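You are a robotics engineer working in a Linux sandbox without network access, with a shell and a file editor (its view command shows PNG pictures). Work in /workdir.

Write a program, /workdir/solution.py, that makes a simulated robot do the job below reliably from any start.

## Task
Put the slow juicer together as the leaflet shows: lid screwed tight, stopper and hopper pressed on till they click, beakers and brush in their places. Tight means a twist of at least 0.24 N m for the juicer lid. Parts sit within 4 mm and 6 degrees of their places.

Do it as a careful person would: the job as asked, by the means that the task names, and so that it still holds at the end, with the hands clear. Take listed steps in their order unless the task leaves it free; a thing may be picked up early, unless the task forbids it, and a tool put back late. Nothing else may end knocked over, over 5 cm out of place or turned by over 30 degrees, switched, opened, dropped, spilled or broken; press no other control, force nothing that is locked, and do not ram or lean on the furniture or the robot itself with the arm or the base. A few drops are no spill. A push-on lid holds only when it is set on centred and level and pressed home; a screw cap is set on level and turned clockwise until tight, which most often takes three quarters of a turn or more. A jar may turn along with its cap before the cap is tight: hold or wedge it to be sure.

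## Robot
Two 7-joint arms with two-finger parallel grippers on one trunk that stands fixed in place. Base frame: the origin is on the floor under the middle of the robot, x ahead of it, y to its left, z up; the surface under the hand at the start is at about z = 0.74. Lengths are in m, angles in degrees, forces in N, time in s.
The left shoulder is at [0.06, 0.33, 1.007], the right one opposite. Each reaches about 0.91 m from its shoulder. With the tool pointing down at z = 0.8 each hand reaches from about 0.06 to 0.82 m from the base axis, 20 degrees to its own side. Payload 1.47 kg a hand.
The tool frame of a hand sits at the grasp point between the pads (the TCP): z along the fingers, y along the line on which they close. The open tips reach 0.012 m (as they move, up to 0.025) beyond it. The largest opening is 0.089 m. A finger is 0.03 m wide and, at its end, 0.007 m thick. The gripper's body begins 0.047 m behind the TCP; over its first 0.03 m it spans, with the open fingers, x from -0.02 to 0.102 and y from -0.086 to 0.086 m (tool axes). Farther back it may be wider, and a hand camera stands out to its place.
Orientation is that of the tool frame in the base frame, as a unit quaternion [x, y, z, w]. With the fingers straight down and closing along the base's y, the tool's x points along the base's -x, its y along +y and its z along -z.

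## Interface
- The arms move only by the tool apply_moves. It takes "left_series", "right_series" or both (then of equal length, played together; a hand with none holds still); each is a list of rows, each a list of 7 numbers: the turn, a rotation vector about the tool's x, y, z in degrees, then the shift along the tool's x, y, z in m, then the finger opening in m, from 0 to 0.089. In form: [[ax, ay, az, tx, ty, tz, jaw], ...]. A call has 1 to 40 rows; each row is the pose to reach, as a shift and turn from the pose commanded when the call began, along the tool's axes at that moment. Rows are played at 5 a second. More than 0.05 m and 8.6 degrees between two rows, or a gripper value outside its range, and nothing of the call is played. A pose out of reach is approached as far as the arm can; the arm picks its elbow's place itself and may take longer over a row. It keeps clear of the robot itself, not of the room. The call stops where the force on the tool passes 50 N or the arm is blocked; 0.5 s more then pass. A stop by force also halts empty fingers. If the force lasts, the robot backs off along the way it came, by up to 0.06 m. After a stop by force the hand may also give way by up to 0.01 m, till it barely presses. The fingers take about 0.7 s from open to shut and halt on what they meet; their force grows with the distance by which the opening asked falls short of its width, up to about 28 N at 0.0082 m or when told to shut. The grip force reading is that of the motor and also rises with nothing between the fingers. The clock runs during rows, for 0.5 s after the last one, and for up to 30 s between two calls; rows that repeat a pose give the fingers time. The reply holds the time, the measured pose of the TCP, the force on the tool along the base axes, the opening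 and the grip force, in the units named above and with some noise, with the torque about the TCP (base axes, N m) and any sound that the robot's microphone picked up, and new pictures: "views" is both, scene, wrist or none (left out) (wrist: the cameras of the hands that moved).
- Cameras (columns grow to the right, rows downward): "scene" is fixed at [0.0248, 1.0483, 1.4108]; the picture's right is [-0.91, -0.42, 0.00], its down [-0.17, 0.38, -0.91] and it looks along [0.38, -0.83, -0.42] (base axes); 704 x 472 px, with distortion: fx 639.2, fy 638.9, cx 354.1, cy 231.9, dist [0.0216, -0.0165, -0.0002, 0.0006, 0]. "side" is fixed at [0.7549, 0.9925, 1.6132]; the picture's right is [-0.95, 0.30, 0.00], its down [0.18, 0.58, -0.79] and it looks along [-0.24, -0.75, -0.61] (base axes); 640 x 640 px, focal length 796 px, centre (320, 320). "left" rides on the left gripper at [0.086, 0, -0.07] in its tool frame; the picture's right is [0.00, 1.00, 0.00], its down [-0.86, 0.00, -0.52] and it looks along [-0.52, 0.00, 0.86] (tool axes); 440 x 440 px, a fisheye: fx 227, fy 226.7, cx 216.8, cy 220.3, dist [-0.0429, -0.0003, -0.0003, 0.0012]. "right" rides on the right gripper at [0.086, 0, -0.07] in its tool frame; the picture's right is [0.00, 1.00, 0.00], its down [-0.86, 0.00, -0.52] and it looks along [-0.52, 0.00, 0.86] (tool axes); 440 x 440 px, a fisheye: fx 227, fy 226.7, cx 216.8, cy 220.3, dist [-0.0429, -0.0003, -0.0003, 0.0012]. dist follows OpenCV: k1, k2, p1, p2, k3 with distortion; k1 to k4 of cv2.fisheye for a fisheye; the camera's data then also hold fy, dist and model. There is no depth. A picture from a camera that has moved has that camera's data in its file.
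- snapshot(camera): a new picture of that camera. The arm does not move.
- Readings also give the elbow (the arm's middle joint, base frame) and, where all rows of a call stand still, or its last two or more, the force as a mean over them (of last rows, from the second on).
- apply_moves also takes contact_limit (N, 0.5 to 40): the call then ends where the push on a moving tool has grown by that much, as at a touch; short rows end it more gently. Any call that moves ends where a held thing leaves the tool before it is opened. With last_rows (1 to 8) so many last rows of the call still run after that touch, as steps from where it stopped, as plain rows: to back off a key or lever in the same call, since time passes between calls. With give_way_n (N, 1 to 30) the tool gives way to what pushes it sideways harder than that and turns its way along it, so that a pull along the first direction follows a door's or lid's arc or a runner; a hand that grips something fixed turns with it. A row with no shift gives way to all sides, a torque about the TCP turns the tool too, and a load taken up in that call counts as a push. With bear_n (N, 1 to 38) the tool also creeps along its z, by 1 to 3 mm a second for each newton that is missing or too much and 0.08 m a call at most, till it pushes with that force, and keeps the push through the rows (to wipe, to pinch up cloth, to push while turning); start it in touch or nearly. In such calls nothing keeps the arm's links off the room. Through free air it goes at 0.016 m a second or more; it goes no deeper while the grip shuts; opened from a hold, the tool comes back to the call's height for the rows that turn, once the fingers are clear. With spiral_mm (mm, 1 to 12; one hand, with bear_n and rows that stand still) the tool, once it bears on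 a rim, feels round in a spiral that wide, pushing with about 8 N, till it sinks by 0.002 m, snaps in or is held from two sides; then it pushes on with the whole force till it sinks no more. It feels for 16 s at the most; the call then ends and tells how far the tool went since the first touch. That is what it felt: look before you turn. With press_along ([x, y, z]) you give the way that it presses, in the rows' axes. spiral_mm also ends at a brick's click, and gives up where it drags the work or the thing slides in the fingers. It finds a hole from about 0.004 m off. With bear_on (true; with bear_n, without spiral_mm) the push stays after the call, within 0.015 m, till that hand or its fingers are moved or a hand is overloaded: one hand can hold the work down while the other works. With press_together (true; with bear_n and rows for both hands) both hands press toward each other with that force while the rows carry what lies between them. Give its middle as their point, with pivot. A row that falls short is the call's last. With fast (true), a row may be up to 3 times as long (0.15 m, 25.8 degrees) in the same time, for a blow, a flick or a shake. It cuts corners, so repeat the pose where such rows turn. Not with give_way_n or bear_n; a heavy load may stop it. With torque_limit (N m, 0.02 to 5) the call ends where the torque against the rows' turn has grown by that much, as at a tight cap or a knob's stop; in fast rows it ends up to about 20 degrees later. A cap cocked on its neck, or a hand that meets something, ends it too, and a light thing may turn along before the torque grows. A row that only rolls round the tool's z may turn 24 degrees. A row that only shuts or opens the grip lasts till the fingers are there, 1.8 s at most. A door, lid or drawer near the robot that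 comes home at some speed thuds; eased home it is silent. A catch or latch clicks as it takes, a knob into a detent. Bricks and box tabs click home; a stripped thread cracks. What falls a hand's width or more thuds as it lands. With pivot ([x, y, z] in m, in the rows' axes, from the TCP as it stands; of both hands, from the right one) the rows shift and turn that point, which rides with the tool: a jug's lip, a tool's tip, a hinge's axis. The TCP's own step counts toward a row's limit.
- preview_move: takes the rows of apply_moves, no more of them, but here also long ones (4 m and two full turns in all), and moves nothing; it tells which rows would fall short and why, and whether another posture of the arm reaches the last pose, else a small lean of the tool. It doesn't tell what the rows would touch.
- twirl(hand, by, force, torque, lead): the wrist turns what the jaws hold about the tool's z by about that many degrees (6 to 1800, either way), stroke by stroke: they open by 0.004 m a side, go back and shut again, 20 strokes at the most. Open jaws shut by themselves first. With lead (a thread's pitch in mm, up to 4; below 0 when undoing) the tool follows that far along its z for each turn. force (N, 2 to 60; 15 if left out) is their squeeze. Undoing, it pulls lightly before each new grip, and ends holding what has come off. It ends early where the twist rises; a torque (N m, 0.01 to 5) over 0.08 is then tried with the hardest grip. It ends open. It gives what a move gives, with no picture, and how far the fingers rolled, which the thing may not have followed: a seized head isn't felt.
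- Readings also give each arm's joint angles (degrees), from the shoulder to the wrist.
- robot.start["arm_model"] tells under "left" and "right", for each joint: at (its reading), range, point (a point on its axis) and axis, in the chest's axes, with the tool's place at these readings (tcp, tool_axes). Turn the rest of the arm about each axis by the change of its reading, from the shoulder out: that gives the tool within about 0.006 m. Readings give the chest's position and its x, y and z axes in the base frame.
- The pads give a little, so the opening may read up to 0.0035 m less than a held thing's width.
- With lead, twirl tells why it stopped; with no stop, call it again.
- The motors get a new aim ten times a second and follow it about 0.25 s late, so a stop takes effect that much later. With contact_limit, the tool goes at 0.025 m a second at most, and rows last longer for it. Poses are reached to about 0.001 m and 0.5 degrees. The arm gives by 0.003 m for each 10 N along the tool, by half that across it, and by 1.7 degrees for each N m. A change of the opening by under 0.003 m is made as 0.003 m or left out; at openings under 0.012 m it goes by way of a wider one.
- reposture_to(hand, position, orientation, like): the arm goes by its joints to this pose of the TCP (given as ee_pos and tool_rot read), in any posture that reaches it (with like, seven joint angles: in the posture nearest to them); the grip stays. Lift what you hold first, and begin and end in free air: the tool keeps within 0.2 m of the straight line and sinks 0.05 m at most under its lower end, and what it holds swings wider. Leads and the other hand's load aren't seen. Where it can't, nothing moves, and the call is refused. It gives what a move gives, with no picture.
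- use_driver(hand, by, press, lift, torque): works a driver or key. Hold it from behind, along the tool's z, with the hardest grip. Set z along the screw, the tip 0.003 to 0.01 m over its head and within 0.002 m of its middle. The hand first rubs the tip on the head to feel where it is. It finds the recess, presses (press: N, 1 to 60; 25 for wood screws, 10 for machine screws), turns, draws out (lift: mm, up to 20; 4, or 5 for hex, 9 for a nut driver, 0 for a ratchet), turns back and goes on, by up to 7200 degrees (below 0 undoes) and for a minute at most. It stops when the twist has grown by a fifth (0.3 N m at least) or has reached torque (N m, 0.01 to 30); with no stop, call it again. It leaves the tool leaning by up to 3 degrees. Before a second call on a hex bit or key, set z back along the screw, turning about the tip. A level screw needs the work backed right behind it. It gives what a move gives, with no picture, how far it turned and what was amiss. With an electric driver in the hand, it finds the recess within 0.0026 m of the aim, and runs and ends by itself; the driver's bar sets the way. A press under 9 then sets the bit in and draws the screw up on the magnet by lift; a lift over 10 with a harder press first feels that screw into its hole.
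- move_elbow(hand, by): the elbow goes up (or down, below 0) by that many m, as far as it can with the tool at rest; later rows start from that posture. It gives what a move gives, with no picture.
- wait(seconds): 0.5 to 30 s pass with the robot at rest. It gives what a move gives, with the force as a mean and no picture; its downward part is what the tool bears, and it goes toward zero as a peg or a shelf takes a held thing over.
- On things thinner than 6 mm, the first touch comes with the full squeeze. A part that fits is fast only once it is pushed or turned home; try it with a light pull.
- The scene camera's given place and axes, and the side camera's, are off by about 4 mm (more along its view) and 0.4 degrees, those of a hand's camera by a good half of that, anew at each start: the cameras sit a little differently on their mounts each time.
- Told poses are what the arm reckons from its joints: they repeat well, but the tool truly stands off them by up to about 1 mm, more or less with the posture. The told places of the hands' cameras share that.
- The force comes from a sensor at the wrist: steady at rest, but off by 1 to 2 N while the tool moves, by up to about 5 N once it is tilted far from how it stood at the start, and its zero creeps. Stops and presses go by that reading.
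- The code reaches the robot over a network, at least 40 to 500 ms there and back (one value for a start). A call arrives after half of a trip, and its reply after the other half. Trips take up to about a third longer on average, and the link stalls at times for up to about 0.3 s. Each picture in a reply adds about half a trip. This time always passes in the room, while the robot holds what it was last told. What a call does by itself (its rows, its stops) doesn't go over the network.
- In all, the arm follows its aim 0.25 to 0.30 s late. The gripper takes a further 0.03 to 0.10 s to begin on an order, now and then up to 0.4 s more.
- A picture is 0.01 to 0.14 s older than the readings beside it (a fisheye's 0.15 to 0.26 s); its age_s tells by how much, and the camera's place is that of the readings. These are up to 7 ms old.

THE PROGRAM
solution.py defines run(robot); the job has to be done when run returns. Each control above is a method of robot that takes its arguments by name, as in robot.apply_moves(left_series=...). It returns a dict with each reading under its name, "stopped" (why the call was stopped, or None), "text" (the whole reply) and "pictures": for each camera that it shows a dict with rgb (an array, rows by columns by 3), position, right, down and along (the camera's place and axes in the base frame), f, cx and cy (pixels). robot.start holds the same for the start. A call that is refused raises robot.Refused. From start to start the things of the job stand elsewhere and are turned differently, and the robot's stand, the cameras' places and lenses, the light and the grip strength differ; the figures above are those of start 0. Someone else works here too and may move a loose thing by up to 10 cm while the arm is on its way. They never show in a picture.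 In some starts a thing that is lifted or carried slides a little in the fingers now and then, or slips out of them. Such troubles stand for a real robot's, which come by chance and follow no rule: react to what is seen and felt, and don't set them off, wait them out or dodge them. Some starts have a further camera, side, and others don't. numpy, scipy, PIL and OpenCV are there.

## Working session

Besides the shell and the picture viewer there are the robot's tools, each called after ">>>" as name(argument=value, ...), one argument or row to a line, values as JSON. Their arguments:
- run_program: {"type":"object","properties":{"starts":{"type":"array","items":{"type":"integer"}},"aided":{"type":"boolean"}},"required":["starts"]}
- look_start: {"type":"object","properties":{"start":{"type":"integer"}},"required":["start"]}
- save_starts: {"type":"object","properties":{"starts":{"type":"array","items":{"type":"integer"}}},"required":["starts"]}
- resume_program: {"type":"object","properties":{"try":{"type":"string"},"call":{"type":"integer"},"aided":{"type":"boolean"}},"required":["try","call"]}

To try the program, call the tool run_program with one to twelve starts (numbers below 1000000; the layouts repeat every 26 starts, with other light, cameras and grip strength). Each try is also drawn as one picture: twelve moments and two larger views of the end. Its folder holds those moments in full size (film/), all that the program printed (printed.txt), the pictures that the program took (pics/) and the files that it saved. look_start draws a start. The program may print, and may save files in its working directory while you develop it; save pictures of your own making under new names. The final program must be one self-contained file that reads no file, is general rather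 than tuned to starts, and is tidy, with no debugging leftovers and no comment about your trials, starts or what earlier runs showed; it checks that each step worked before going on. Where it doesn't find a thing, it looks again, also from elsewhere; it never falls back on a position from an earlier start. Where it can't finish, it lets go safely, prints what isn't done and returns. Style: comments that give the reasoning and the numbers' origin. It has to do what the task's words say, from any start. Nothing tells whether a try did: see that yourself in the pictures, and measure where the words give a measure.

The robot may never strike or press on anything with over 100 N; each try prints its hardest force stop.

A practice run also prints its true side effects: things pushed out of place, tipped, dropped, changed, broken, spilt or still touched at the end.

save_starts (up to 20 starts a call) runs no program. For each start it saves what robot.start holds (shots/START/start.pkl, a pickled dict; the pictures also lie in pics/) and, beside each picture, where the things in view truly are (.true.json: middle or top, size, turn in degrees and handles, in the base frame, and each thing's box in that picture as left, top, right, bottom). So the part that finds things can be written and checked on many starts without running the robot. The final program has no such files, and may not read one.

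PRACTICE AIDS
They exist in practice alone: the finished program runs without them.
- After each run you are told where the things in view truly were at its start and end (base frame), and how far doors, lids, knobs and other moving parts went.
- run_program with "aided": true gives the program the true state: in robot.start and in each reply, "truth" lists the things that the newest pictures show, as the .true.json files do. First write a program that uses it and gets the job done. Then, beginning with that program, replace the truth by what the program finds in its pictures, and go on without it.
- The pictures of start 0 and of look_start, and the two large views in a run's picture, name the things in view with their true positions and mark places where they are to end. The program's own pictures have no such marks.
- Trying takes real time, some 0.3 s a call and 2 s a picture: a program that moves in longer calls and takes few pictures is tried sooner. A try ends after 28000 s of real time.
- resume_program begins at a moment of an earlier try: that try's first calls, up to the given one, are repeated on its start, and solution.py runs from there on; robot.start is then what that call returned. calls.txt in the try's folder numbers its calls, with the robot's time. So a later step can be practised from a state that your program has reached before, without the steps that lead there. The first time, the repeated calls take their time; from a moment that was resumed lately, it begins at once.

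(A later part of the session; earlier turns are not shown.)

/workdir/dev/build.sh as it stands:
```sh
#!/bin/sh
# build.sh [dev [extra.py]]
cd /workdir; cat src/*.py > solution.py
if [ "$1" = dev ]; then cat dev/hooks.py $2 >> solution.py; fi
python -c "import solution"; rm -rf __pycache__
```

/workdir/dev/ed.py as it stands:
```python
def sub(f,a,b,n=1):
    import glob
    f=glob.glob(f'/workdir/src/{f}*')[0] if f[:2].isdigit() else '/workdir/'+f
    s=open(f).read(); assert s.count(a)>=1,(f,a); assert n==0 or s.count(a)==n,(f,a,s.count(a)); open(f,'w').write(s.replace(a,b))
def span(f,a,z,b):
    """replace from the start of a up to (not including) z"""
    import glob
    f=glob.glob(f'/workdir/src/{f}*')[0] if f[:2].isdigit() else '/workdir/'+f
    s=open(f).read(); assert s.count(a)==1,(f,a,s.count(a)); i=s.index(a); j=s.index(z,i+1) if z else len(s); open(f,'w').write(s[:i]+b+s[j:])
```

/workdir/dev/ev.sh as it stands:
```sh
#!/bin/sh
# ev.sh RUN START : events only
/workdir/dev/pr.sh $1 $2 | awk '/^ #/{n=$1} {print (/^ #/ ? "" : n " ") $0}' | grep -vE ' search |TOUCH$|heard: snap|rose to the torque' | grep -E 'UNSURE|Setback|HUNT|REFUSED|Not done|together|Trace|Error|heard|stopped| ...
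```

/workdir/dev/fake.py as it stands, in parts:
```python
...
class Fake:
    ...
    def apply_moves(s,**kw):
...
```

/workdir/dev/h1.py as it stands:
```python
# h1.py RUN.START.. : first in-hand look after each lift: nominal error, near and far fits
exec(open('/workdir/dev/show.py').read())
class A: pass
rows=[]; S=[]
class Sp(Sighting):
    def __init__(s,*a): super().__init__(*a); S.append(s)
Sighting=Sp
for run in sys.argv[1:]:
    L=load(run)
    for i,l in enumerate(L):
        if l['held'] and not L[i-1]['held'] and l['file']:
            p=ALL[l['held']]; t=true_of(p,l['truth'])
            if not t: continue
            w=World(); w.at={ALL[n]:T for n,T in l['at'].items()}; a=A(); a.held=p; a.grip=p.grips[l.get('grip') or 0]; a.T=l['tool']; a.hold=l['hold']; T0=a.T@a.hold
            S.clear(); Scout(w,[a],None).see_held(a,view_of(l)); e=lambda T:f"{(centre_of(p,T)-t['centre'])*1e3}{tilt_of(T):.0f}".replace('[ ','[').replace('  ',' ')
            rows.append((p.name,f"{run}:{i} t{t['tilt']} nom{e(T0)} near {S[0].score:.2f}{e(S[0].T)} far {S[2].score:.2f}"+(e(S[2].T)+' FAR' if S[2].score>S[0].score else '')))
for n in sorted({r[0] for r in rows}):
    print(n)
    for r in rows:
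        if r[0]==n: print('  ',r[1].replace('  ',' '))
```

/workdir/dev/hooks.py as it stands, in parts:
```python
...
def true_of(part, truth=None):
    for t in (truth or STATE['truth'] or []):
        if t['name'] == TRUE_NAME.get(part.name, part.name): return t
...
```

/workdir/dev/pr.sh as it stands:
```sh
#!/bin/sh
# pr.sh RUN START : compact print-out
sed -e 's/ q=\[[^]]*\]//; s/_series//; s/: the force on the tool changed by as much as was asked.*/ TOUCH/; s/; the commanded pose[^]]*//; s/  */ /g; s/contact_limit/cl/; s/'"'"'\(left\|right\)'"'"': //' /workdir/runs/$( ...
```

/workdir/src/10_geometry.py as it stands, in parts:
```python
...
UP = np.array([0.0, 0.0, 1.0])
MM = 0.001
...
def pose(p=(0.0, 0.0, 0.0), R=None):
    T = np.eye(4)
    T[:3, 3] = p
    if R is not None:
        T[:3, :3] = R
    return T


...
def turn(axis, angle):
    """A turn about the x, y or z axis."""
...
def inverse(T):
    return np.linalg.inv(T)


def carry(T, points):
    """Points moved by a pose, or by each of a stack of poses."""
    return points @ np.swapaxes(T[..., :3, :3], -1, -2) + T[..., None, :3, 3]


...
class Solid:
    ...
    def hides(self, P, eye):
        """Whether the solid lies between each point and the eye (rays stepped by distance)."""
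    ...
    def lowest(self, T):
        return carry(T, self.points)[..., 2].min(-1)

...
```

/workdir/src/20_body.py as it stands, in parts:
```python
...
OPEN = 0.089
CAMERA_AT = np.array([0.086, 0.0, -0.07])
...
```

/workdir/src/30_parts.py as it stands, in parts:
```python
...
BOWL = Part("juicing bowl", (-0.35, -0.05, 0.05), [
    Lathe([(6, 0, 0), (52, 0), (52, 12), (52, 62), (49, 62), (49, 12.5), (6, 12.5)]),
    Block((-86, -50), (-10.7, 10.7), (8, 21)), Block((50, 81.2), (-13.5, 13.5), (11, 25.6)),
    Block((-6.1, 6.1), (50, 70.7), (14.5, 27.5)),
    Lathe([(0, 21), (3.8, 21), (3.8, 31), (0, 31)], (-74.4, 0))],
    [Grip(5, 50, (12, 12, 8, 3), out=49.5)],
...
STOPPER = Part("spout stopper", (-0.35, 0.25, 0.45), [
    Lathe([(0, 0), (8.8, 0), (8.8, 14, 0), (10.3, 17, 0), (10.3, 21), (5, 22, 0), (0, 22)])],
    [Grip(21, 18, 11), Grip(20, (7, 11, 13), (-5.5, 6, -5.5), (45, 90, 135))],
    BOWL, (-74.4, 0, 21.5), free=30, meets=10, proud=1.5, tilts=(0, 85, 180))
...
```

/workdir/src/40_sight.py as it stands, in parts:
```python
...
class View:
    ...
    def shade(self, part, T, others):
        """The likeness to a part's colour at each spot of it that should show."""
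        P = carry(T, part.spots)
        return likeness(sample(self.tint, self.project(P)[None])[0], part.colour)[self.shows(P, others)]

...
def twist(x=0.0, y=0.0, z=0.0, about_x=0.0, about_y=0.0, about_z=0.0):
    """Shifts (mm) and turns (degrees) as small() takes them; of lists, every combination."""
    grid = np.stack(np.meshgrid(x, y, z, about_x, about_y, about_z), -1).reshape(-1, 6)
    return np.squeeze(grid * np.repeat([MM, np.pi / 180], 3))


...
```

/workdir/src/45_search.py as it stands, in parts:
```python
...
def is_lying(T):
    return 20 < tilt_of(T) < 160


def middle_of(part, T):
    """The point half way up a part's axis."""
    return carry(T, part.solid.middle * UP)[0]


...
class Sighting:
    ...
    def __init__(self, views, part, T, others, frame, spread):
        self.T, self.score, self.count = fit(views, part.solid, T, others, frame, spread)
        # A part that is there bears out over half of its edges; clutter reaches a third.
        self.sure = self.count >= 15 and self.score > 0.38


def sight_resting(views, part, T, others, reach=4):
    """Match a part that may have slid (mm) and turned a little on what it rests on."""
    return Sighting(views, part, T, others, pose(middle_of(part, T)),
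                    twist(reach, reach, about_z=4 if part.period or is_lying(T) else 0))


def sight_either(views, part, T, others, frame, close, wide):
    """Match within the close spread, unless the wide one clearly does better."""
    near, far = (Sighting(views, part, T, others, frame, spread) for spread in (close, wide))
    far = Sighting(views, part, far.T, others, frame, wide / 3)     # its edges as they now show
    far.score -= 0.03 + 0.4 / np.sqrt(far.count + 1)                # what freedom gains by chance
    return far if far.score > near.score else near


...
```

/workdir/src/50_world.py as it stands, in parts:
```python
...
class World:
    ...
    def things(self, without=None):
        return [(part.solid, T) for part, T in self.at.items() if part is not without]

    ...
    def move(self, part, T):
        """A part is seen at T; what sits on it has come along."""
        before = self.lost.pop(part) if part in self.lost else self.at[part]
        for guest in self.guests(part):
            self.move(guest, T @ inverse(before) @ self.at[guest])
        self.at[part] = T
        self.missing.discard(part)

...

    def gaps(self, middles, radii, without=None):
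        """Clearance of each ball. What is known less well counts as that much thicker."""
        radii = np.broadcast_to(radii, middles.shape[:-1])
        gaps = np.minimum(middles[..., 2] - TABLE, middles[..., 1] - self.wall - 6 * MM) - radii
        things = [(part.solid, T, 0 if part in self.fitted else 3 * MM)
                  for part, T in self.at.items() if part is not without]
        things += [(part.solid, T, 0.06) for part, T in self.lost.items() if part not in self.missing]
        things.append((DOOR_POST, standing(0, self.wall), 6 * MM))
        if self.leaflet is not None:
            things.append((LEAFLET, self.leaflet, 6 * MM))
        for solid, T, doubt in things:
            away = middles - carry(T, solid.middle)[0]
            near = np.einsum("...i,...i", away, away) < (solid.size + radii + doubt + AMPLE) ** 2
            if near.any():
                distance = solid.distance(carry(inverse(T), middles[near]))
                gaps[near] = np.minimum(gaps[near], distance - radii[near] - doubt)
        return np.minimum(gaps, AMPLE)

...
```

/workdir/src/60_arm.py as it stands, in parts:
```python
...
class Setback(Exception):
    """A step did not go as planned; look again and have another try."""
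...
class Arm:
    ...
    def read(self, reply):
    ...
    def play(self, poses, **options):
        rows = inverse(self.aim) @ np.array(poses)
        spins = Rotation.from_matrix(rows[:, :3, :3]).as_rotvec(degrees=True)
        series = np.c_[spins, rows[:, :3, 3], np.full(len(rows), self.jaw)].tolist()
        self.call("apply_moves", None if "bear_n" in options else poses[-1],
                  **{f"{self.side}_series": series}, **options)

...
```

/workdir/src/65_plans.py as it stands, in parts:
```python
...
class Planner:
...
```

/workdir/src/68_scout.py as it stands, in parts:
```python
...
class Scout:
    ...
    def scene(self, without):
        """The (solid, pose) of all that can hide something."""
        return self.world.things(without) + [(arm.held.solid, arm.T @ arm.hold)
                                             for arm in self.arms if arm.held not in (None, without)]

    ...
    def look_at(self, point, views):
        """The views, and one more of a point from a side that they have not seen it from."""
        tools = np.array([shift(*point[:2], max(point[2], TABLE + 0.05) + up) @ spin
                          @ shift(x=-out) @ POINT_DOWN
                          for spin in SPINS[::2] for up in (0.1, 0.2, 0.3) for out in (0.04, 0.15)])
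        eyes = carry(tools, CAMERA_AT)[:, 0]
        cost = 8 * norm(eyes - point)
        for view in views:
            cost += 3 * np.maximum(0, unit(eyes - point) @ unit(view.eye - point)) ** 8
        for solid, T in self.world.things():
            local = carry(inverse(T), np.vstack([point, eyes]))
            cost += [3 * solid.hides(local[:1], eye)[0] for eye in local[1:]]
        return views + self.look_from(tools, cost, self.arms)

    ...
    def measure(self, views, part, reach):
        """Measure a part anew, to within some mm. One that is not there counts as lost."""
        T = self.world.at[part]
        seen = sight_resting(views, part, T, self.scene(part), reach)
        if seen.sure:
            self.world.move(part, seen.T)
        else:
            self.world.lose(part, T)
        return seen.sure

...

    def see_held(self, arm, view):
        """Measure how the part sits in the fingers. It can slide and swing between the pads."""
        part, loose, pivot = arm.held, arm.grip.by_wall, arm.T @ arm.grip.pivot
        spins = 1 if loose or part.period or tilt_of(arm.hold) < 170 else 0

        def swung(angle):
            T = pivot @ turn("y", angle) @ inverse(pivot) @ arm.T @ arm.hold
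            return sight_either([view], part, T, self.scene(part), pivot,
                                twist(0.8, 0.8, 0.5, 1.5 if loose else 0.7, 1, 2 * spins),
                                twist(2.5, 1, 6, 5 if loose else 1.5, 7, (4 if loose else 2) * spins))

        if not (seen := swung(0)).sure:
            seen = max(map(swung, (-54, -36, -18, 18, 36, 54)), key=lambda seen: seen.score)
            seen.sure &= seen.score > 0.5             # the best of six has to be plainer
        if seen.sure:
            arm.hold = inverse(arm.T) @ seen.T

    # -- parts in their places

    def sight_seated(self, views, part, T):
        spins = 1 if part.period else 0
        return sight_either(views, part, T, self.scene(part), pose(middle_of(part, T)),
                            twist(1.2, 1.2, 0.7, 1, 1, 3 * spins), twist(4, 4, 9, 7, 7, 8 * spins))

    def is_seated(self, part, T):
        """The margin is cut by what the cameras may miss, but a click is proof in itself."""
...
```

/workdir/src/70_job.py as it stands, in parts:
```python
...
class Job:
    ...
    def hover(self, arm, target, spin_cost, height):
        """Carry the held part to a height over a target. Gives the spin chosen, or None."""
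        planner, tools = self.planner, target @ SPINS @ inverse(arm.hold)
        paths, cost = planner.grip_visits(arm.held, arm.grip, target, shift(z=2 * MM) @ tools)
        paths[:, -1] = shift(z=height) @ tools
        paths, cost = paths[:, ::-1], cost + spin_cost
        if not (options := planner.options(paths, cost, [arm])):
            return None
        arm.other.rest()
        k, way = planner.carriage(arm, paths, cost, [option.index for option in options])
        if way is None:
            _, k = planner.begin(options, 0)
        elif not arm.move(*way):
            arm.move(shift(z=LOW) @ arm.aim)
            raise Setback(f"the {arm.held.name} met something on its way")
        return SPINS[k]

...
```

View /workdir/v/a.png

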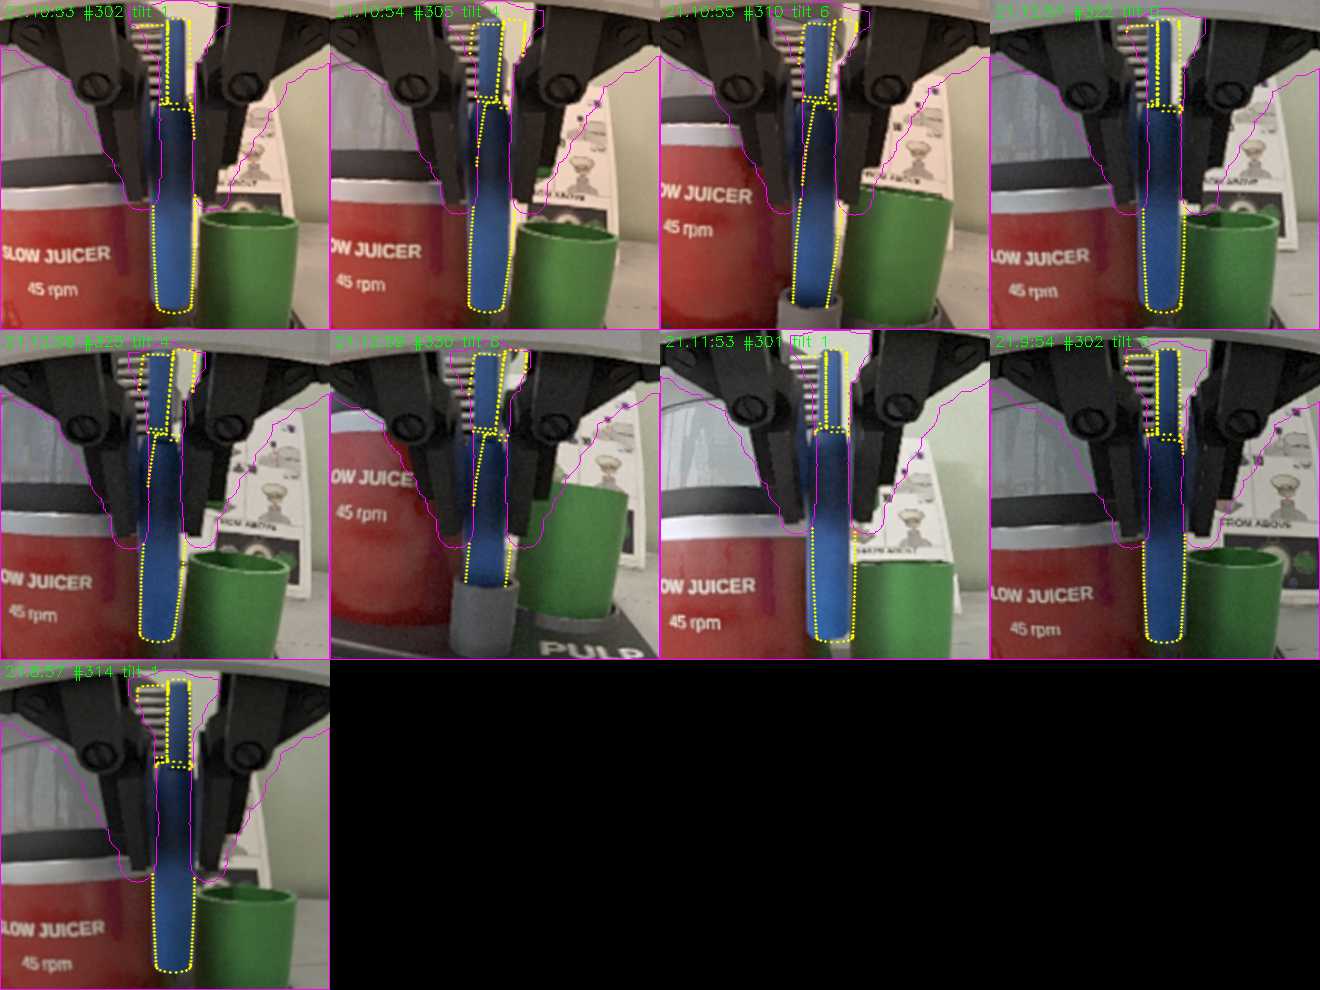

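```bash
cd /workdir; export OMP_NUM_THREADS=1; python - <<'E'
exec(open('dev/ed.py').read())
span('68',"    def see_held(","    # -- parts in their places","""    def see_held(self, arm, view):
        \"\"\"Measure how the part sits in the fingers.

        It can slide, swing and spin between the pads; only one held by its wall can tip sideways.
        \"\"\"
        part, loose = arm.held, arm.grip.by_wall
        pivot = arm.T @ arm.grip.pivot @ turn("y", np.degrees(np.arctan2(arm.hold[0, 2], arm.hold[2, 2])))
        spin = 2 if loose or part.period else 0

        def swung(angle):
            T = pivot @ turn("y", angle) @ inverse(pivot) @ arm.T @ arm.hold
            return sight_either([view], part, T, self.scene(part), pivot,
                                twist(0.8, 0.8, 0.5, 1.5 * loose, 1, spin),
                                twist(2.5, 1, 6, 5 * loose, 7, 2 * spin))

        seen = swung(0)
        if seen.shown and not seen.sure:
            seen = max(map(swung, (-54, -36, -18, 18, 36, 54)), key=lambda seen: seen.sure * seen.score)
            seen.score -= 0.12                        # the best of six has to be plainer
        if seen.sure:
            arm.hold = inverse(arm.T) @ seen.T

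""")
span('45',"        # A part that is there bears","def sight_resting","""        self.shown = self.count >= 15
        if part is STOPPER:                           # it has too few edges to be told by them alone
            shades = np.concatenate([view.shade(part, self.T, others) for view in views] + [[0]])
            self.score *= min(1, shades.mean() / 0.15)

    @property
    def sure(self):
        \"\"\"A part that is there bears out over half of its edges; clutter reaches a third.\"\"\"
        return self.shown and self.score > 0.38


""")
span('45',"def sight_resting(","def sight_either","""def sight_resting(views, part, T, others, reach, spin=4):
    \"\"\"Match a part that may have slid (mm) and turned a little on what it rests on.\"\"\"
    return Sighting(views, part, T, others, pose(middle_of(part, T)),
                    twist(reach, reach, about_z=spin if part.period or is_lying(T) else 0))


""")
sub('68',"""        T = self.world.at[part]
        seen = sight_resting(views, part, T, self.scene(part), reach)
""","""        T, keyed = self.world.at[part], part is BOWL and part in self.world.fitted
        seen = sight_resting(views, part, T, self.scene(part), reach, 0.5 if keyed else 4)
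""")
span('68',"        for solid, T in self.world.things():\n            local","        return views + self.look_from","        cost += 3 * self.world.hiders(point, eyes)\n")
sub('50',"    def gaps(self, middles","""    def hiders(self, point, eyes):
        \"\"\"How many parts hide a point from each eye.\"\"\"
        count = np.zeros(len(eyes))
        for solid, T in self.things():
            local = carry(inverse(T), np.vstack([point, eyes]))
            count += solid.hides(np.tile(local[0], (len(eyes), 1)), local[1:])
        return count

    def gaps(self, middles""")
sub('70',"""        paths, cost = paths[:, ::-1], cost + spin_cost
""","""        # It is better if the camera sees the spot where the part has to go in.
        eyes, mouth = carry(paths[:, -1], CAMERA_AT)[:, 0], target[:3, 3] + (arm.held.meets + 2 * MM) * UP
        paths, cost = paths[:, ::-1], cost + spin_cost + 3 * self.world.hiders(mouth, eyes)
""")
E
python dev/h1.py 19.1 19.2 20.3 20.4 20.5 20.6 21.8 21.9 21.10 21.11 21.12 | awk '/^[a-z]/{p=/brush|lid|auger/; print} /^ /&&(p||/FAR/)'; for r in 19 20 21; do dev/pr.sh $r | grep 'sight_seated cleaning' | sed 's/.* s=/s=/; s/c=.*tilt=\([0-9.]*\) |.*ttilt/tilt \1 true/' | tr '\n' ';'; done
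```

```text
auger
   19.1:40 t1 nom[-1.5 -0.2 0.4]0 near 0.51[-2.4 0.8 0.2]0 far 0.57[-1.6 0.3 -2. ]1 FAR
   19.1:42 t0 nom[-0.9 -0.1 0.1]0 near 0.54[-2. -0.1 0.3]0 far 0.49
   19.2:34 t29 nom[-14.6 -5.1 0.2]1 near 0.07[-14.4 -5.3 0.1]1 far 0.08[-12.6 -0.2 -4.7]8 FAR
   19.2:46 t2 nom[0.3 0.3 -2.5]0 near 0.64[0.1 0.2 -1.8]1 far 0.62
   20.3:46 t0 nom[-0.4 -0.3 -0.3]0 near 0.62[-0.2 0.3 -0.4]1 far 0.58
   20.4:41 t0 nom[2.1 -1.3 0.2]0 near 0.58[1.7 -1.7 0.5]1 far 0.52
   20.5:34 t0 nom[0.8 0.6 -0.3]0 near 0.55[0. 0. -0.4]0 far 0.48
   20.6:39 t0 nom[-0.1 0.2 0.5]0 near 0.50[0.4 0.7 0.3]1 far 0.42
   21.8:39 t0 nom[-0.6 -1.6 -0.5]0 near 0.57[-0.6 -1.6 -0.5]1 far 0.52
   21.9:35 t0 nom[0.4 -1.3 -0.5]0 near 0.65[-0.6 -1.5 -0.9]1 far 0.63
   21.10:35 t0 nom[1.4 -0.7 0.2]0 near 0.44[0.8 1. 0.6]0 far 0.36
   21.11:35 t0 nom[-0.3 -0.5 0.5]0 near 0.58[-0.7 -0. -0.2]1 far 0.53
   21.12:38 t0 nom[-0. -0.6 0.5]0 near 0.61[-0.1 -0.2 0.4]1 far 0.55
cleaning brush
   19.1:60 t1 nom[-0.6 -1. 2.1]0 near 0.68[-2.1 1.1 1.7]2 far 0.70[-0. 1.3 -0.2]1 FAR
   19.2:65 t1 nom[0.3 -0.6 1.7]0 near 0.74[-0.9 2.3 1.4]2 far 0.71
   20.3:76 t0 nom[0.5 -0.8 -0.6]0 near 0.71[-1. -0.1 -0.5]0 far 0.72[-1.7 -0.4 3.2]0 FAR
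   20.4:59 t0 nom[0. 0.5 0.8]0 near 0.47[-1.1 0.6 0.8]1 far 0.44
   20.5:81 t1 nom[1. 0.3 -0.2]0 near 0.57[-0.4 0.7 -0.4]0 far 0.55
   20.6:59 t0 nom[-0.3 0.2 0.8]0 near 0.68[0.4 2.8 0.5]0 far 0.66
   21.8:57 t1 nom[0. -0.1 -2.9]0 near 0.55[-0.6 0.2 -2.7]1 far 0.58[1.6 0.1 0.6]7 FAR
   21.9:54 t0 nom[0. -0.5 -0.7]0 near 0.56[-0.7 0.7 -0.5]1 far 0.52
   21.10:53 t1 nom[0.9 -1.4 2.2]0 near 0.59[1.1 2. 1.7]1 far 0.53
   21.11:53 t1 nom[0.7 0.3 1.8]0 near 0.68[0.1 2.6 1.2]1 far 0.65
   21.12:57 t0 nom[0.3 -0.2 1.5]0 near 0.51[-0. 3.3 1.4]0 far 0.49
foam sieve
food pusher
juice beaker
   21.11:9 t2 nom[3.3 -5.7 19.6]0 near 0.42[0.1 -0.2 20.3]3 far 0.80[-0.3 0.4 1.4]2 FAR
juicer hopper
juicer lid
   19.1:45 t0 nom[-0.3 1.1 -0.5]0 near 0.67[-0.5 3.1 -1.2]2 far 0.61
   19.2:49 t0 nom[-0.1 0.7 -0.2]0 near 0.81[-0.3 -0.6 -0.4]0 far 0.78
   20.3:49 t0 nom[-0.4 -0.3 -0.4]0 near 0.69[-1.3 0.3 -0.5]2 far 0.62
   20.4:44 t0 nom[-0.3 0.5 -0.4]0 near 0.69[0.5 1. -0.3]1 far 0.65
   20.5:37 t0 nom[0.9 0.2 -0.6]0 near 0.75[0.4 0.6 -0.7]0 far 0.71
   20.6:43 t0 nom[0.2 -0.3 -0.3]0 near 0.65[-0.3 -0.4 -0.1]0 far 0.60
   21.8:42 t0 nom[0.5 -0.1 -0.4]0 near 0.69[0.4 -0.3 -0.2]0 far 0.64
   21.9:38 t0 nom[0.3 -0.4 -0.6]0 near 0.73[-0.5 -1. -0.4]0 far 0.67
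   21.10:38 t0 nom[0.2 0.4 -0.6]0 near 0.73[0.1 -0.6 -0.4]0 far 0.68
   21.11:38 t0 nom[-0.2 -1.5 -0.4]0 near 0.75[-0.2 -1.5 -0.2]0 far 0.70
   21.12:41 t0 nom[0.3 -1.5 -0.2]0 near 0.73[0.3 -1.2 0.2]0 far 0.68
juicing bowl
pulp beaker
spout stopper
   19.1:24 t0 nom[0.6 0.5 -0.6]0 near 0.51[-0.3 0.7 -0.3]0 far 0.52[-0.4 0.1 0.3]0 FAR
   21.8:29 t0 nom[0.3 -1.1 -0.4]0 near 0.41[0.9 -1.5 -0.3]0 far 0.41[1.2 -1.9 -0.8]0 FAR
   21.11:25 t0 nom[0.8 2.1 -1.1]0 near 0.58[-0.7 2.3 -1. ]0 far 0.61[-0.8 2.2 -0.9]0 FAR
strainer cone
wiper frame
s=0.62 n=151 tilt 1.3 true=0 d=1.1;s=0.66 n=114 tilt 5.0 true=0 d=5.8;s=0.65 n=167 tilt 1.4 true=0 d=1.0;s=0.67 n=111 tilt 1.3 true=0 d=2.2;s=0.76 n=159 tilt 1.1 true=0 d=1.0;s=0.75 n=117 tilt 0.6 true=0 d=1.7;s=0.70 n=238 tilt 1.1 true=0 d=1.1;s=0.46 n=159 tilt 0.5 true=0 d=0.3;s=0.50 n=161 tilt 1.1 true=0 d=0.3;s=0.49 n=154 tilt 1.1 true=1 d=2.2;s=0.68 n=163 tilt 1.8 true=0 d=1.8;s=0.57 n=155 tilt 1.3 true=0 d=1.3;s=0.66 n=105 tilt 1.0 true=0 d=1.1;s=0.66 n=238 tilt 1.1 true=0 d=0.5;s=0.62 n=140 tilt 4.2 true=5 d=1.4;s=0.69 n=111 tilt 1.0 true=0 d=2.9;s=0.68 n=239 tilt 1.5 true=0 d=2.1;s=0.58 n=155 tilt 1.1 true=0 d=1.4;s=0.75 n=118 tilt 0.6 true=1 d=1.0;s=0.66 n=240 tilt 2.7 true=1 d=1.2;s=0.58 n=149 tilt 11.1 true=6 d=4.7;s=0.60 n=226 tilt 4.8 true=6 d=0.7;s=0.68 n=117 tilt 1.2 true=0 d=6.7;s=0.72 n=237 tilt 1.5 true=0 d=2.5;s=0.61 n=158 tilt 1.2 true=0 d=1.4;s=0.72 n=113 tilt 0.9 true=0 d=1.3;s=0.66 n=240 tilt 1.0 true=0 d=2.1;s=0.53 n=155 tilt 1.3 true=0 d=1.1;s=0.76 n=110 tilt 0.4 true=2 d=2.9;s=0.72 n=251 tilt 2.9 true=2 d=2.7;
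```

```bash
cd /workdir; for d in runs/01[6-9]* runs/02*; do awk -v d=$d '/^ +#/{a=b;b=c;c=$0} /slipped out/{print d, $0; print a; print b; print c}' $d/printed.txt | sed 's/F=.* w=/w=/; s/q=\[[^]]*\]//; s/_series//; s/: the held.*//; s/  */ /g' | cut -c1-140; done; export OMP_NUM_THREADS=1; cat dev/p2.py; cat dev/fake.py | head -60
```

```text
runs/018_start1 Setback: the pulp beaker slipped out of the fingers
 #154 t=293.0 wait r p=[ 589.6 -118.2 841.3] w=56.1 {} 
 #156 t=295.0 apply r p=[ 589.7 -118.5 919. ] w=56.1 {'right': 4} 
 #157 t=295.8 repos r p=[ 590. -118.6 919.4] w=0.0 {} ['heard: thud', 'stopped (right hand)
runs/018_start2 Setback: the juice beaker slipped out of the fingers
 #264 t=505.1 apply l p=[405.6 191. 818.6] w=56.0 {'left': 4} 
 #265 t=507.5 apply l p=[405.2 191.2 920.5] w=56.0 {'left': 9} 
 #266 t=509.9 repos l p=[585.1 72.5 922.4] w=0.0 {} ['heard: thud', 'stopped (left hand)
runs/018_start3 Setback: the pulp beaker slipped out of the fingers
 #102 t=233.7 repos r p=[ 333.4 -256.5 1347. ] w=58.0 {} 
 #103 t=236.0 repos r p=[ 470.4 -182.5 1036.7] w=58.0 {} 
 #104 t=238.9 repos r p=[ 441. -230.1 922.4] w=0.0 {} ['heard: thud', 'stopped (right hand)
runs/019_start1 Setback: the auger slipped out of the fingers
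 #192 t=328.6 apply r p=[733.3 -63.9 834.2] w=21.5 {'right': 1} 
 #193 t=330.4 apply r p=[733.7 -63.9 868.7] w=21.5 {'right': 6} 
 #194 t=333.0 apply r p=[700.5 -72.7 935.9] w=0.0 {'right': 40} ['stopped in row 10 (right hand)
runs/020_start3 Setback: the spout stopper slipped out of the fingers
 #120 t=245.9 apply l p=[717.4 79. 772. ] w=20.5 {'left': 1} 
 #121 t=247.9 apply l p=[717.2 78.6 806.3] w=20.5 {'left': 6} 
 #122 t=251.1 apply l p=[660.3 69.9 857.3] w=0.0 {'left': 23} ['stopped in row 11 (left hand)
runs/020_start3 Setback: the food pusher slipped out of the fingers
 #349 t=775.6 apply r p=[ 583.7 -14.9 1051.5] w=28.5 {'right': 5, 'bear_n': 6, 'spiral_mm': 4} ['the right tool went since the first touch: 
 #350 t=778.5 apply r p=[ 582.5 -13.7 1125.9] w=27.9 {'right': 10} 
 #351 t=785.7 apply r p=[426.3 169.7 873.1] w=0.0 {'right': 34} ['stopped in row 32 (right hand)
runs/020_start6 Setback: the foam sieve slipped out of the fingers
 #74 t=152.5 apply r p=[368.4 28.3 812.3] w=58.3 {'right': 6} 
 #75 t=158.3 apply r p=[607.3 68.3 878.8] w=56.4 {'right': 25} 
 #76 t=159.5 wait r p=[607.3 68.1 879.1] w=0.0 {} 
runs/021_start12 Setback: the pulp beaker slipped out of the fingers
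 #52 t=120.8 apply r p=[ 426.4 -202.4 838.7] w=56.9 {'right': 6} 
 #53 t=126.3 apply r p=[ 605.2 -124.3 846.9] w=46.3 {'right': 23} 
 #54 t=127.5 wait r p=[ 603.6 -124.1 840.9] w=0.0 {} 
# p2.py N part... : can a dropped part be got from random resting poses?
exec(open('/workdir/dev/fake.py').read()); blind()
rng=np.random.default_rng(1); N=int(sys.argv[1])
for p in [q for q in STEPS if not sys.argv[2:] or any(a in q.name for a in sys.argv[2:])]:
  for rest in p.rests:
    ok=0; bad=[]; t0=time.time(); lifts=[]
    for i in range(N):
        n=rng.integers(26); r,j=make(n); w=j.world
        for q in STEPS[:STEPS.index(p)]: w.at[q]=w.seat(q); w.fitted.add(q)
        while True:
            xy=w.at[p][:2,3]+rng.random()*(w.seat(p)-w.at[p])[:2,3]+rng.normal(size=2)*(0.07 if is_lying(rest) else 0.02); h=rng.random()*360
            T=shift(*xy)@turn('z',h)@rest
            if p is BOWL and is_lying(rest): T=T@turn('z',90)
            P=carry(T,p.solid.points)
            if min(s.distance(carry(inverse(A),P)).min() for s,A in w.things(p)+[(LEAFLET,w.leaflet)])>0.001 and P[:,1].min()>w.wall and .2<xy[0]<.81: break
        w.at[p]=T; out.clear()
        try: j.put(j.take(p)); ok+=1; lifts.append(sum(':' in o for o in out))
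        except Setback as e:
            gap=min((s.solid.distance(carry(inverse(A),P)).min(),s.name[-4:]) for s,A in w.at.items() if s is not p)
            bad.append(f"L{n}({xy[0]:.2f},{xy[1]:.2f})h{h:.0f} {gap[1]}{gap[0]*1e3:.0f}"+('' if 'no hand can get at the' in str(e) and not out else f" {out} {e}"))
    print(f"{p.name} tilt {tilt_of(rest):.0f}: {ok}/{N} lifts {np.mean(lifts or [0]):.1f} {(time.time()-t0)/N:.0f}s",'; '.join(bad[:6]),flush=True)
# kinematic stand-in for the robot: tests the planner offline
import sys,glob; sys.path.insert(0,'/workdir/dev')
from common import truth,start,sheet,loadpics
for f in sorted(glob.glob('/workdir/src/*.py'))+['/workdir/dev/hooks.py']: exec(compile(open(f).read(),f,'exec'))
class Fake:
    class Refused(Exception): pass
    def __init__(s,n):
        s.start=start(n); s.K={k:Chain(s.start,k) for k in ('left','right')}; s.q={k:s.K[k].rest for k in s.K}; s.w={k:OPEN for k in s.K}; s.t=0; s.job=None; s.calls=0; s.width=0.02
    def T(s,k): return s.K[k].forward(s.q[k][None])[0][0]
    def rep(s):
        r=dict(stopped=None,text='',time=s.t); s.calls+=1
        for k in s.K:
            T=s.T(k); r.update({k+'_ee_pos':T[:3,3],k+'_tool_rot':Rotation.from_matrix(T[:3,:3]).as_quat(),k+'_joint angles':np.degrees(s.q[k]),k+'_width':s.w[k],k+'_wrist_force':[0,0,0],k+'_torque':[0,0,0]})
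        return r
    def wait(s,seconds): s.t+=seconds; return s.rep()
    def reposture_to(s,hand,position,orientation,like):
        s.t+=1.2+np.abs(np.radians(like)-s.q[hand]).max()/0.9; s.q[hand]=np.radians(like); return s.rep()
    def twirl(s,**kw): s.t+=15; return dict(s.rep(),text='rolled: 180 rose to the torque')
    def apply_moves(s,**kw):
        for k in s.K:
            if k+'_series' in kw:
                T=s.T(k)
                for row in kw[k+'_series']:
                    q,ok=s.K[k].solve(s.q[k][None],(T@small(np.r_[row[3:6],np.radians(row[:3])]))[None],rounds=9); s.q[k]=q[0]; s.t+=0.2
                    if not ok[0]: print('   !! short')
                    s.w[k]=max(row[6],s.width if row[6]==0 else 0)
        s.t+=0.5; return dict(s.rep(),stopped='touch' if kw.get('contact_limit')==3 else None,text='heard: snap' if kw.get('bear_n',0)>10 else '')
def make(n):
    r=Fake(n); j=Job(r); tr=truth(n)
    for p in ALL.values():
        t=true_of(p,tr)
        if t:
            j.world.at[p]=T=true_pose(p,t)
            if p is not BRUSH: T[2,3]=TABLE
    y=[t for t in tr if t['name']=='juicer leaflet']
    y=y[0]['centre'][1] if y else {15:-.08,19:-.08,13:-.13,14:-.13,22:-.13}.get(n,-.03)
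    j.world.leaflet=standing(0.815,y)@LEAFLET_LEAN; j.world.wall=y-0.47
    j.world.fitted.add(BASE)
    return r,j

class Seen:
    def __init__(s,views,part,T,*a): s.T=T; s.sure=True; s.merit=1
def blind():
    Arm.look=lambda s:s.wait(); globals().update(sight_resting=Seen,sight_either=Seen); Scout.review=lambda *a,**k:True
    lift=Job.lift
    def f(j,p,o): j.robot.width=o.grip.width; out.append(f"{p.name.split()[0 if 'beaker' in p.name else -1][:3]}:{o.arm.side[0]}{180-tilt_of(o.grip.tools[o.index]):.0f}"+'*'*p.grips.index(o.grip)+f"/{o.cost:.0f}"); return lift(j,p,o)
    Job.lift=f
    wrap_method(Job,'turn_brush',lambda j,r,dt,g,t,a: r and out.append(f'turn{"H" if g is BRUSH_HEAD else ""}{a:.0f}'))
    wrap_method(Planner,'carriage',lambda j,r,dt,*a: r[1] is None and out.append('(joint)'))
out=[]
```

```bash
cd /workdir; export OMP_NUM_THREADS=1; sed -i 's/s.sure=True; s.merit=1/s.sure=s.shown=True; s.merit=1/' dev/fake.py; cat > dev/drop.py <<'E'

# practice only: let go of parts on their way, to try the recovery
RNG = np.random.default_rng(); DROPPED = set(); GIVEN_UP = set(); N_TRY = Counter()
_carriage = Planner.carriage
def carriage(self, arm, paths, cost, choices):
    k, way = _carriage(self, arm, paths, cost, choices)
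    if way and arm.held not in DROPPED:
        DROPPED.add(arm.held)
        if RNG.random() < 0.6:
            n = min(len(way), RNG.integers(3, len(way) + 6)); arm.move(*way[:n]); p = arm.held
            print(f"DROP {p.name} at {n} low={p.solid.lowest(arm.T @ arm.hold)*1e3-740:.0f} xy={middle_of(p, arm.T @ arm.hold)[:2]*1e3}")
            arm.robot.apply_moves(**{arm.side + '_series': [[0] * 6 + [min(OPEN, arm.width + 0.004)]] * 4})
            arm.play([arm.aim]); print('DROP failed'); raise Setback('still held')
    return k, way
Planner.carriage = carriage
_undone, _assemble = Job.undone, Job.assemble
def undone(self):
    def out(p): return p is not None and (p in GIVEN_UP or out(p.host))
    return [p for p in _undone(self) if not out(p)]
def assemble(self, part):
    N_TRY[part] += 1
    if N_TRY[part] > 6: GIVEN_UP.add(part); print('GIVEN UP', part.name, true_of(part) and [true_of(part)[k] for k in ('centre', 'tilt')]); return
    _assemble(self, part)
Job.undone, Job.assemble = undone, assemble
E
sed -i "s/'UNSURE|Setback/'DROP|GIVEN|UNSURE|Setback/; s/ search |TOUCH/ search |swung.*UNSURE|left the tool|TOUCH/" dev/ev.sh
(timeout 560 python dev/p2.py 10 beaker sieve bowl stopper > /tmp/p2a.txt 2>&1 &) ; timeout 560 python dev/p2.py 10 wiper strainer auger lid hopper pusher brush > /tmp/p2b.txt 2>&1; cut -c1-210 /tmp/p2a.txt /tmp/p2b.txt
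```

```text
juice beaker tilt 0: 10/10 lifts 1.0 1s 
juice beaker tilt 90: 10/10 lifts 1.4 3s 
juice beaker tilt 180: 10/10 lifts 2.0 5s 
pulp beaker tilt 0: 10/10 lifts 1.0 1s 
pulp beaker tilt 90: 9/10 lifts 1.6 4s L4(0.40,-0.09)h154 rush25 ['pul:r30/3', 'pul:l15/4'] no clear way for the right arm
pulp beaker tilt 180: 10/10 lifts 2.1 5s 
foam sieve tilt 0: 10/10 lifts 1.0 1s 
foam sieve tilt 64: 10/10 lifts 1.0 1s 
foam sieve tilt 180: 0/10 lifts 0.0 3s L12(0.51,0.22)h26 bowl35; L23(0.40,0.09)h53 base84; L1(0.42,0.14)h285 rush24; L25(0.52,0.19)h125 pper8; L23(0.39,0.06)h123 rush82; L4(0.44,0.21)h218 pper94
juicing bowl tilt 0: 10/10 lifts 1.0 2s 
juicing bowl tilt 90: 8/10 lifts 1.2 3s L9(0.63,0.21)h330 base23; L9(0.66,0.19)h253 base7
spout stopper tilt 0: 10/10 lifts 1.0 1s 
spout stopper tilt 85: 4/10 lifts 1.5 2s L7(0.79,0.04)h170 uger22; L19(0.77,-0.03)h119 sher19; L13(0.46,-0.24)h153 rush2; L24(0.46,0.08)h127 rush3; L20(0.76,-0.06)h340 uger70; L19(0.62,0.08)h154 base5
spout stopper tilt 180: 0/10 lifts 0.0 2s L21(0.72,0.11)h25 base37; L3(0.71,0.09)h199 base32; L20(0.68,-0.01)h1 base7; L10(0.75,0.01)h67 uger55; L10(0.74,-0.02)h283 base64; L2(0.50,0.27)h57 base147
wiper frame tilt 0: 10/10 lifts 1.0 1s 
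wiper frame tilt 88: 10/10 lifts 1.3 4s 
wiper frame tilt 180: 10/10 lifts 2.0 10s 
strainer cone tilt 0: 10/10 lifts 1.0 1s 
strainer cone tilt 76: 10/10 lifts 1.8 6s 
strainer cone tilt 180: 10/10 lifts 2.0 6s 
auger tilt 0: 10/10 lifts 1.0 1s 
auger tilt 78: 9/10 lifts 1.2 3s L5(0.55,-0.19)h41 base4
juicer lid tilt 0: 10/10 lifts 1.0 2s 
juicer lid tilt 119: 4/10 lifts 1.0 2s L8(0.65,-0.25)h56 base24; L15(0.72,-0.33)h187 sher2; L25(0.65,-0.26)h24 base39; L9(0.68,-0.36)h351 base156; L11(0.78,-0.31)h85 sher9; L12(0.67,-0.21)h341 base2
juicer hopper tilt 0: 10/10 lifts 1.0 1s 
juicer hopper tilt 65: 9/10 lifts 1.0 2s L9(0.77,-0.00)h349 base38
juicer hopper tilt 180: 0/10 lifts 0.0 6s L10(0.65,0.20)h133 base41; L8(0.32,0.16)h233 base163; L13(0.71,0.03)h37 base3; L13(0.71,0.07)h38 base30; L22(0.72,0.04)h164 base24; L6(0.72,0.19)h2 base40
food pusher tilt 0: 10/10 lifts 1.0 1s 
food pusher tilt 83: 7/10 lifts 1.6 4s L19(0.71,-0.10)h209 base7; L0(0.52,-0.47)h351 base268; L0(0.55,-0.26)h176 base65 ['pus:r30/4'] no clear way for the right arm
```

```bash
cd /workdir; export OMP_NUM_THREADS=1; cat dev/p1.py; (python dev/p1.py $(seq 0 12) > /tmp/p1a.txt 2>&1 &); python dev/p1.py $(seq 13 25) > /tmp/p1b.txt 2>&1; sleep 20; cat /tmp/p1a.txt /tmp/p1b.txt | sed 's/[a-z]*:[lr][0-9]*\/[0-6] //g' | cut -c1-150 | grep -v 'put together'; dev/build.sh dev dev/drop.py
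```

```text
exec(open('/workdir/dev/fake.py').read()); blind()
for n in map(int,sys.argv[1:]) if len(sys.argv)>1 else range(26):
    r,j=make(n); out.clear(); t0=time.time()
    for p in STEPS:
        if p not in j.world.at: out.append(p.name[-4:]+':?'); j.world.at[p]=j.world.seat(p); j.world.fitted.add(p)
        try: j.assemble(p); p is BRUSH and j.face_brush()
        except Setback as e:
            out.append(f'[{p.name}: {e}]')
            for a in j.arms: a.held=None
            j.world.at[p]=j.world.seat(p); j.world.fitted.add(p); j.world.lost={}
    print(n,' '.join(out),'byaw=%.0f'%yaw_of(inverse(j.world.seat(BRUSH))@j.world.at[BRUSH]),f'T={r.t:.0f} calls={r.calls} cpu={time.time()-t0:.0f}',flush=True)
0 turnH-90 byaw=0 T=410 calls=237 cpu=19
1 turnH-90 byaw=0 T=401 calls=239 cpu=17
2 turnH-90 byaw=0 T=405 calls=237 cpu=16
3 turnH-90 byaw=0 T=391 calls=232 cpu=18
4 turnH-40 turn-50 byaw=-0 T=442 calls=256 cpu=38
5 bru:l45/10 byaw=165 T=404 calls=229 cpu=19
6 turnH-90 byaw=0 T=400 calls=235 cpu=18
7 turnH-90 byaw=0 T=408 calls=239 cpu=20
8 turnH-90 byaw=0 T=392 calls=236 cpu=18
9 turnH-90 byaw=0 T=403 calls=238 cpu=17
10 turnH-90 byaw=0 T=408 calls=240 cpu=18
11 turnH-90 byaw=0 T=390 calls=233 cpu=15
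12 turnH-90 byaw=0 T=394 calls=234 cpu=17
13 turnH-75 byaw=-0 T=388 calls=233 cpu=17
14 turnH-75 byaw=-0 T=402 calls=235 cpu=17
15 turnH-90 byaw=0 T=399 calls=238 cpu=16
16 turnH-90 byaw=0 T=384 calls=232 cpu=17
17 bru:l70*/9 turnH-75 byaw=0 T=395 calls=236 cpu=20
18 turnH-90 byaw=0 T=412 calls=238 cpu=22
19 turnH-90 byaw=0 T=395 calls=236 cpu=18
20 turnH-90 byaw=0 T=411 calls=239 cpu=20
21 turnH-90 byaw=0 T=414 calls=241 cpu=21
22 turnH-75 byaw=-0 T=405 calls=236 cpu=18
23 turnH-90 byaw=0 T=400 calls=238 cpu=18
24 turnH-90 byaw=0 T=400 calls=239 cpu=16
25 turnH-90 byaw=0 T=411 calls=240 cpu=16
```

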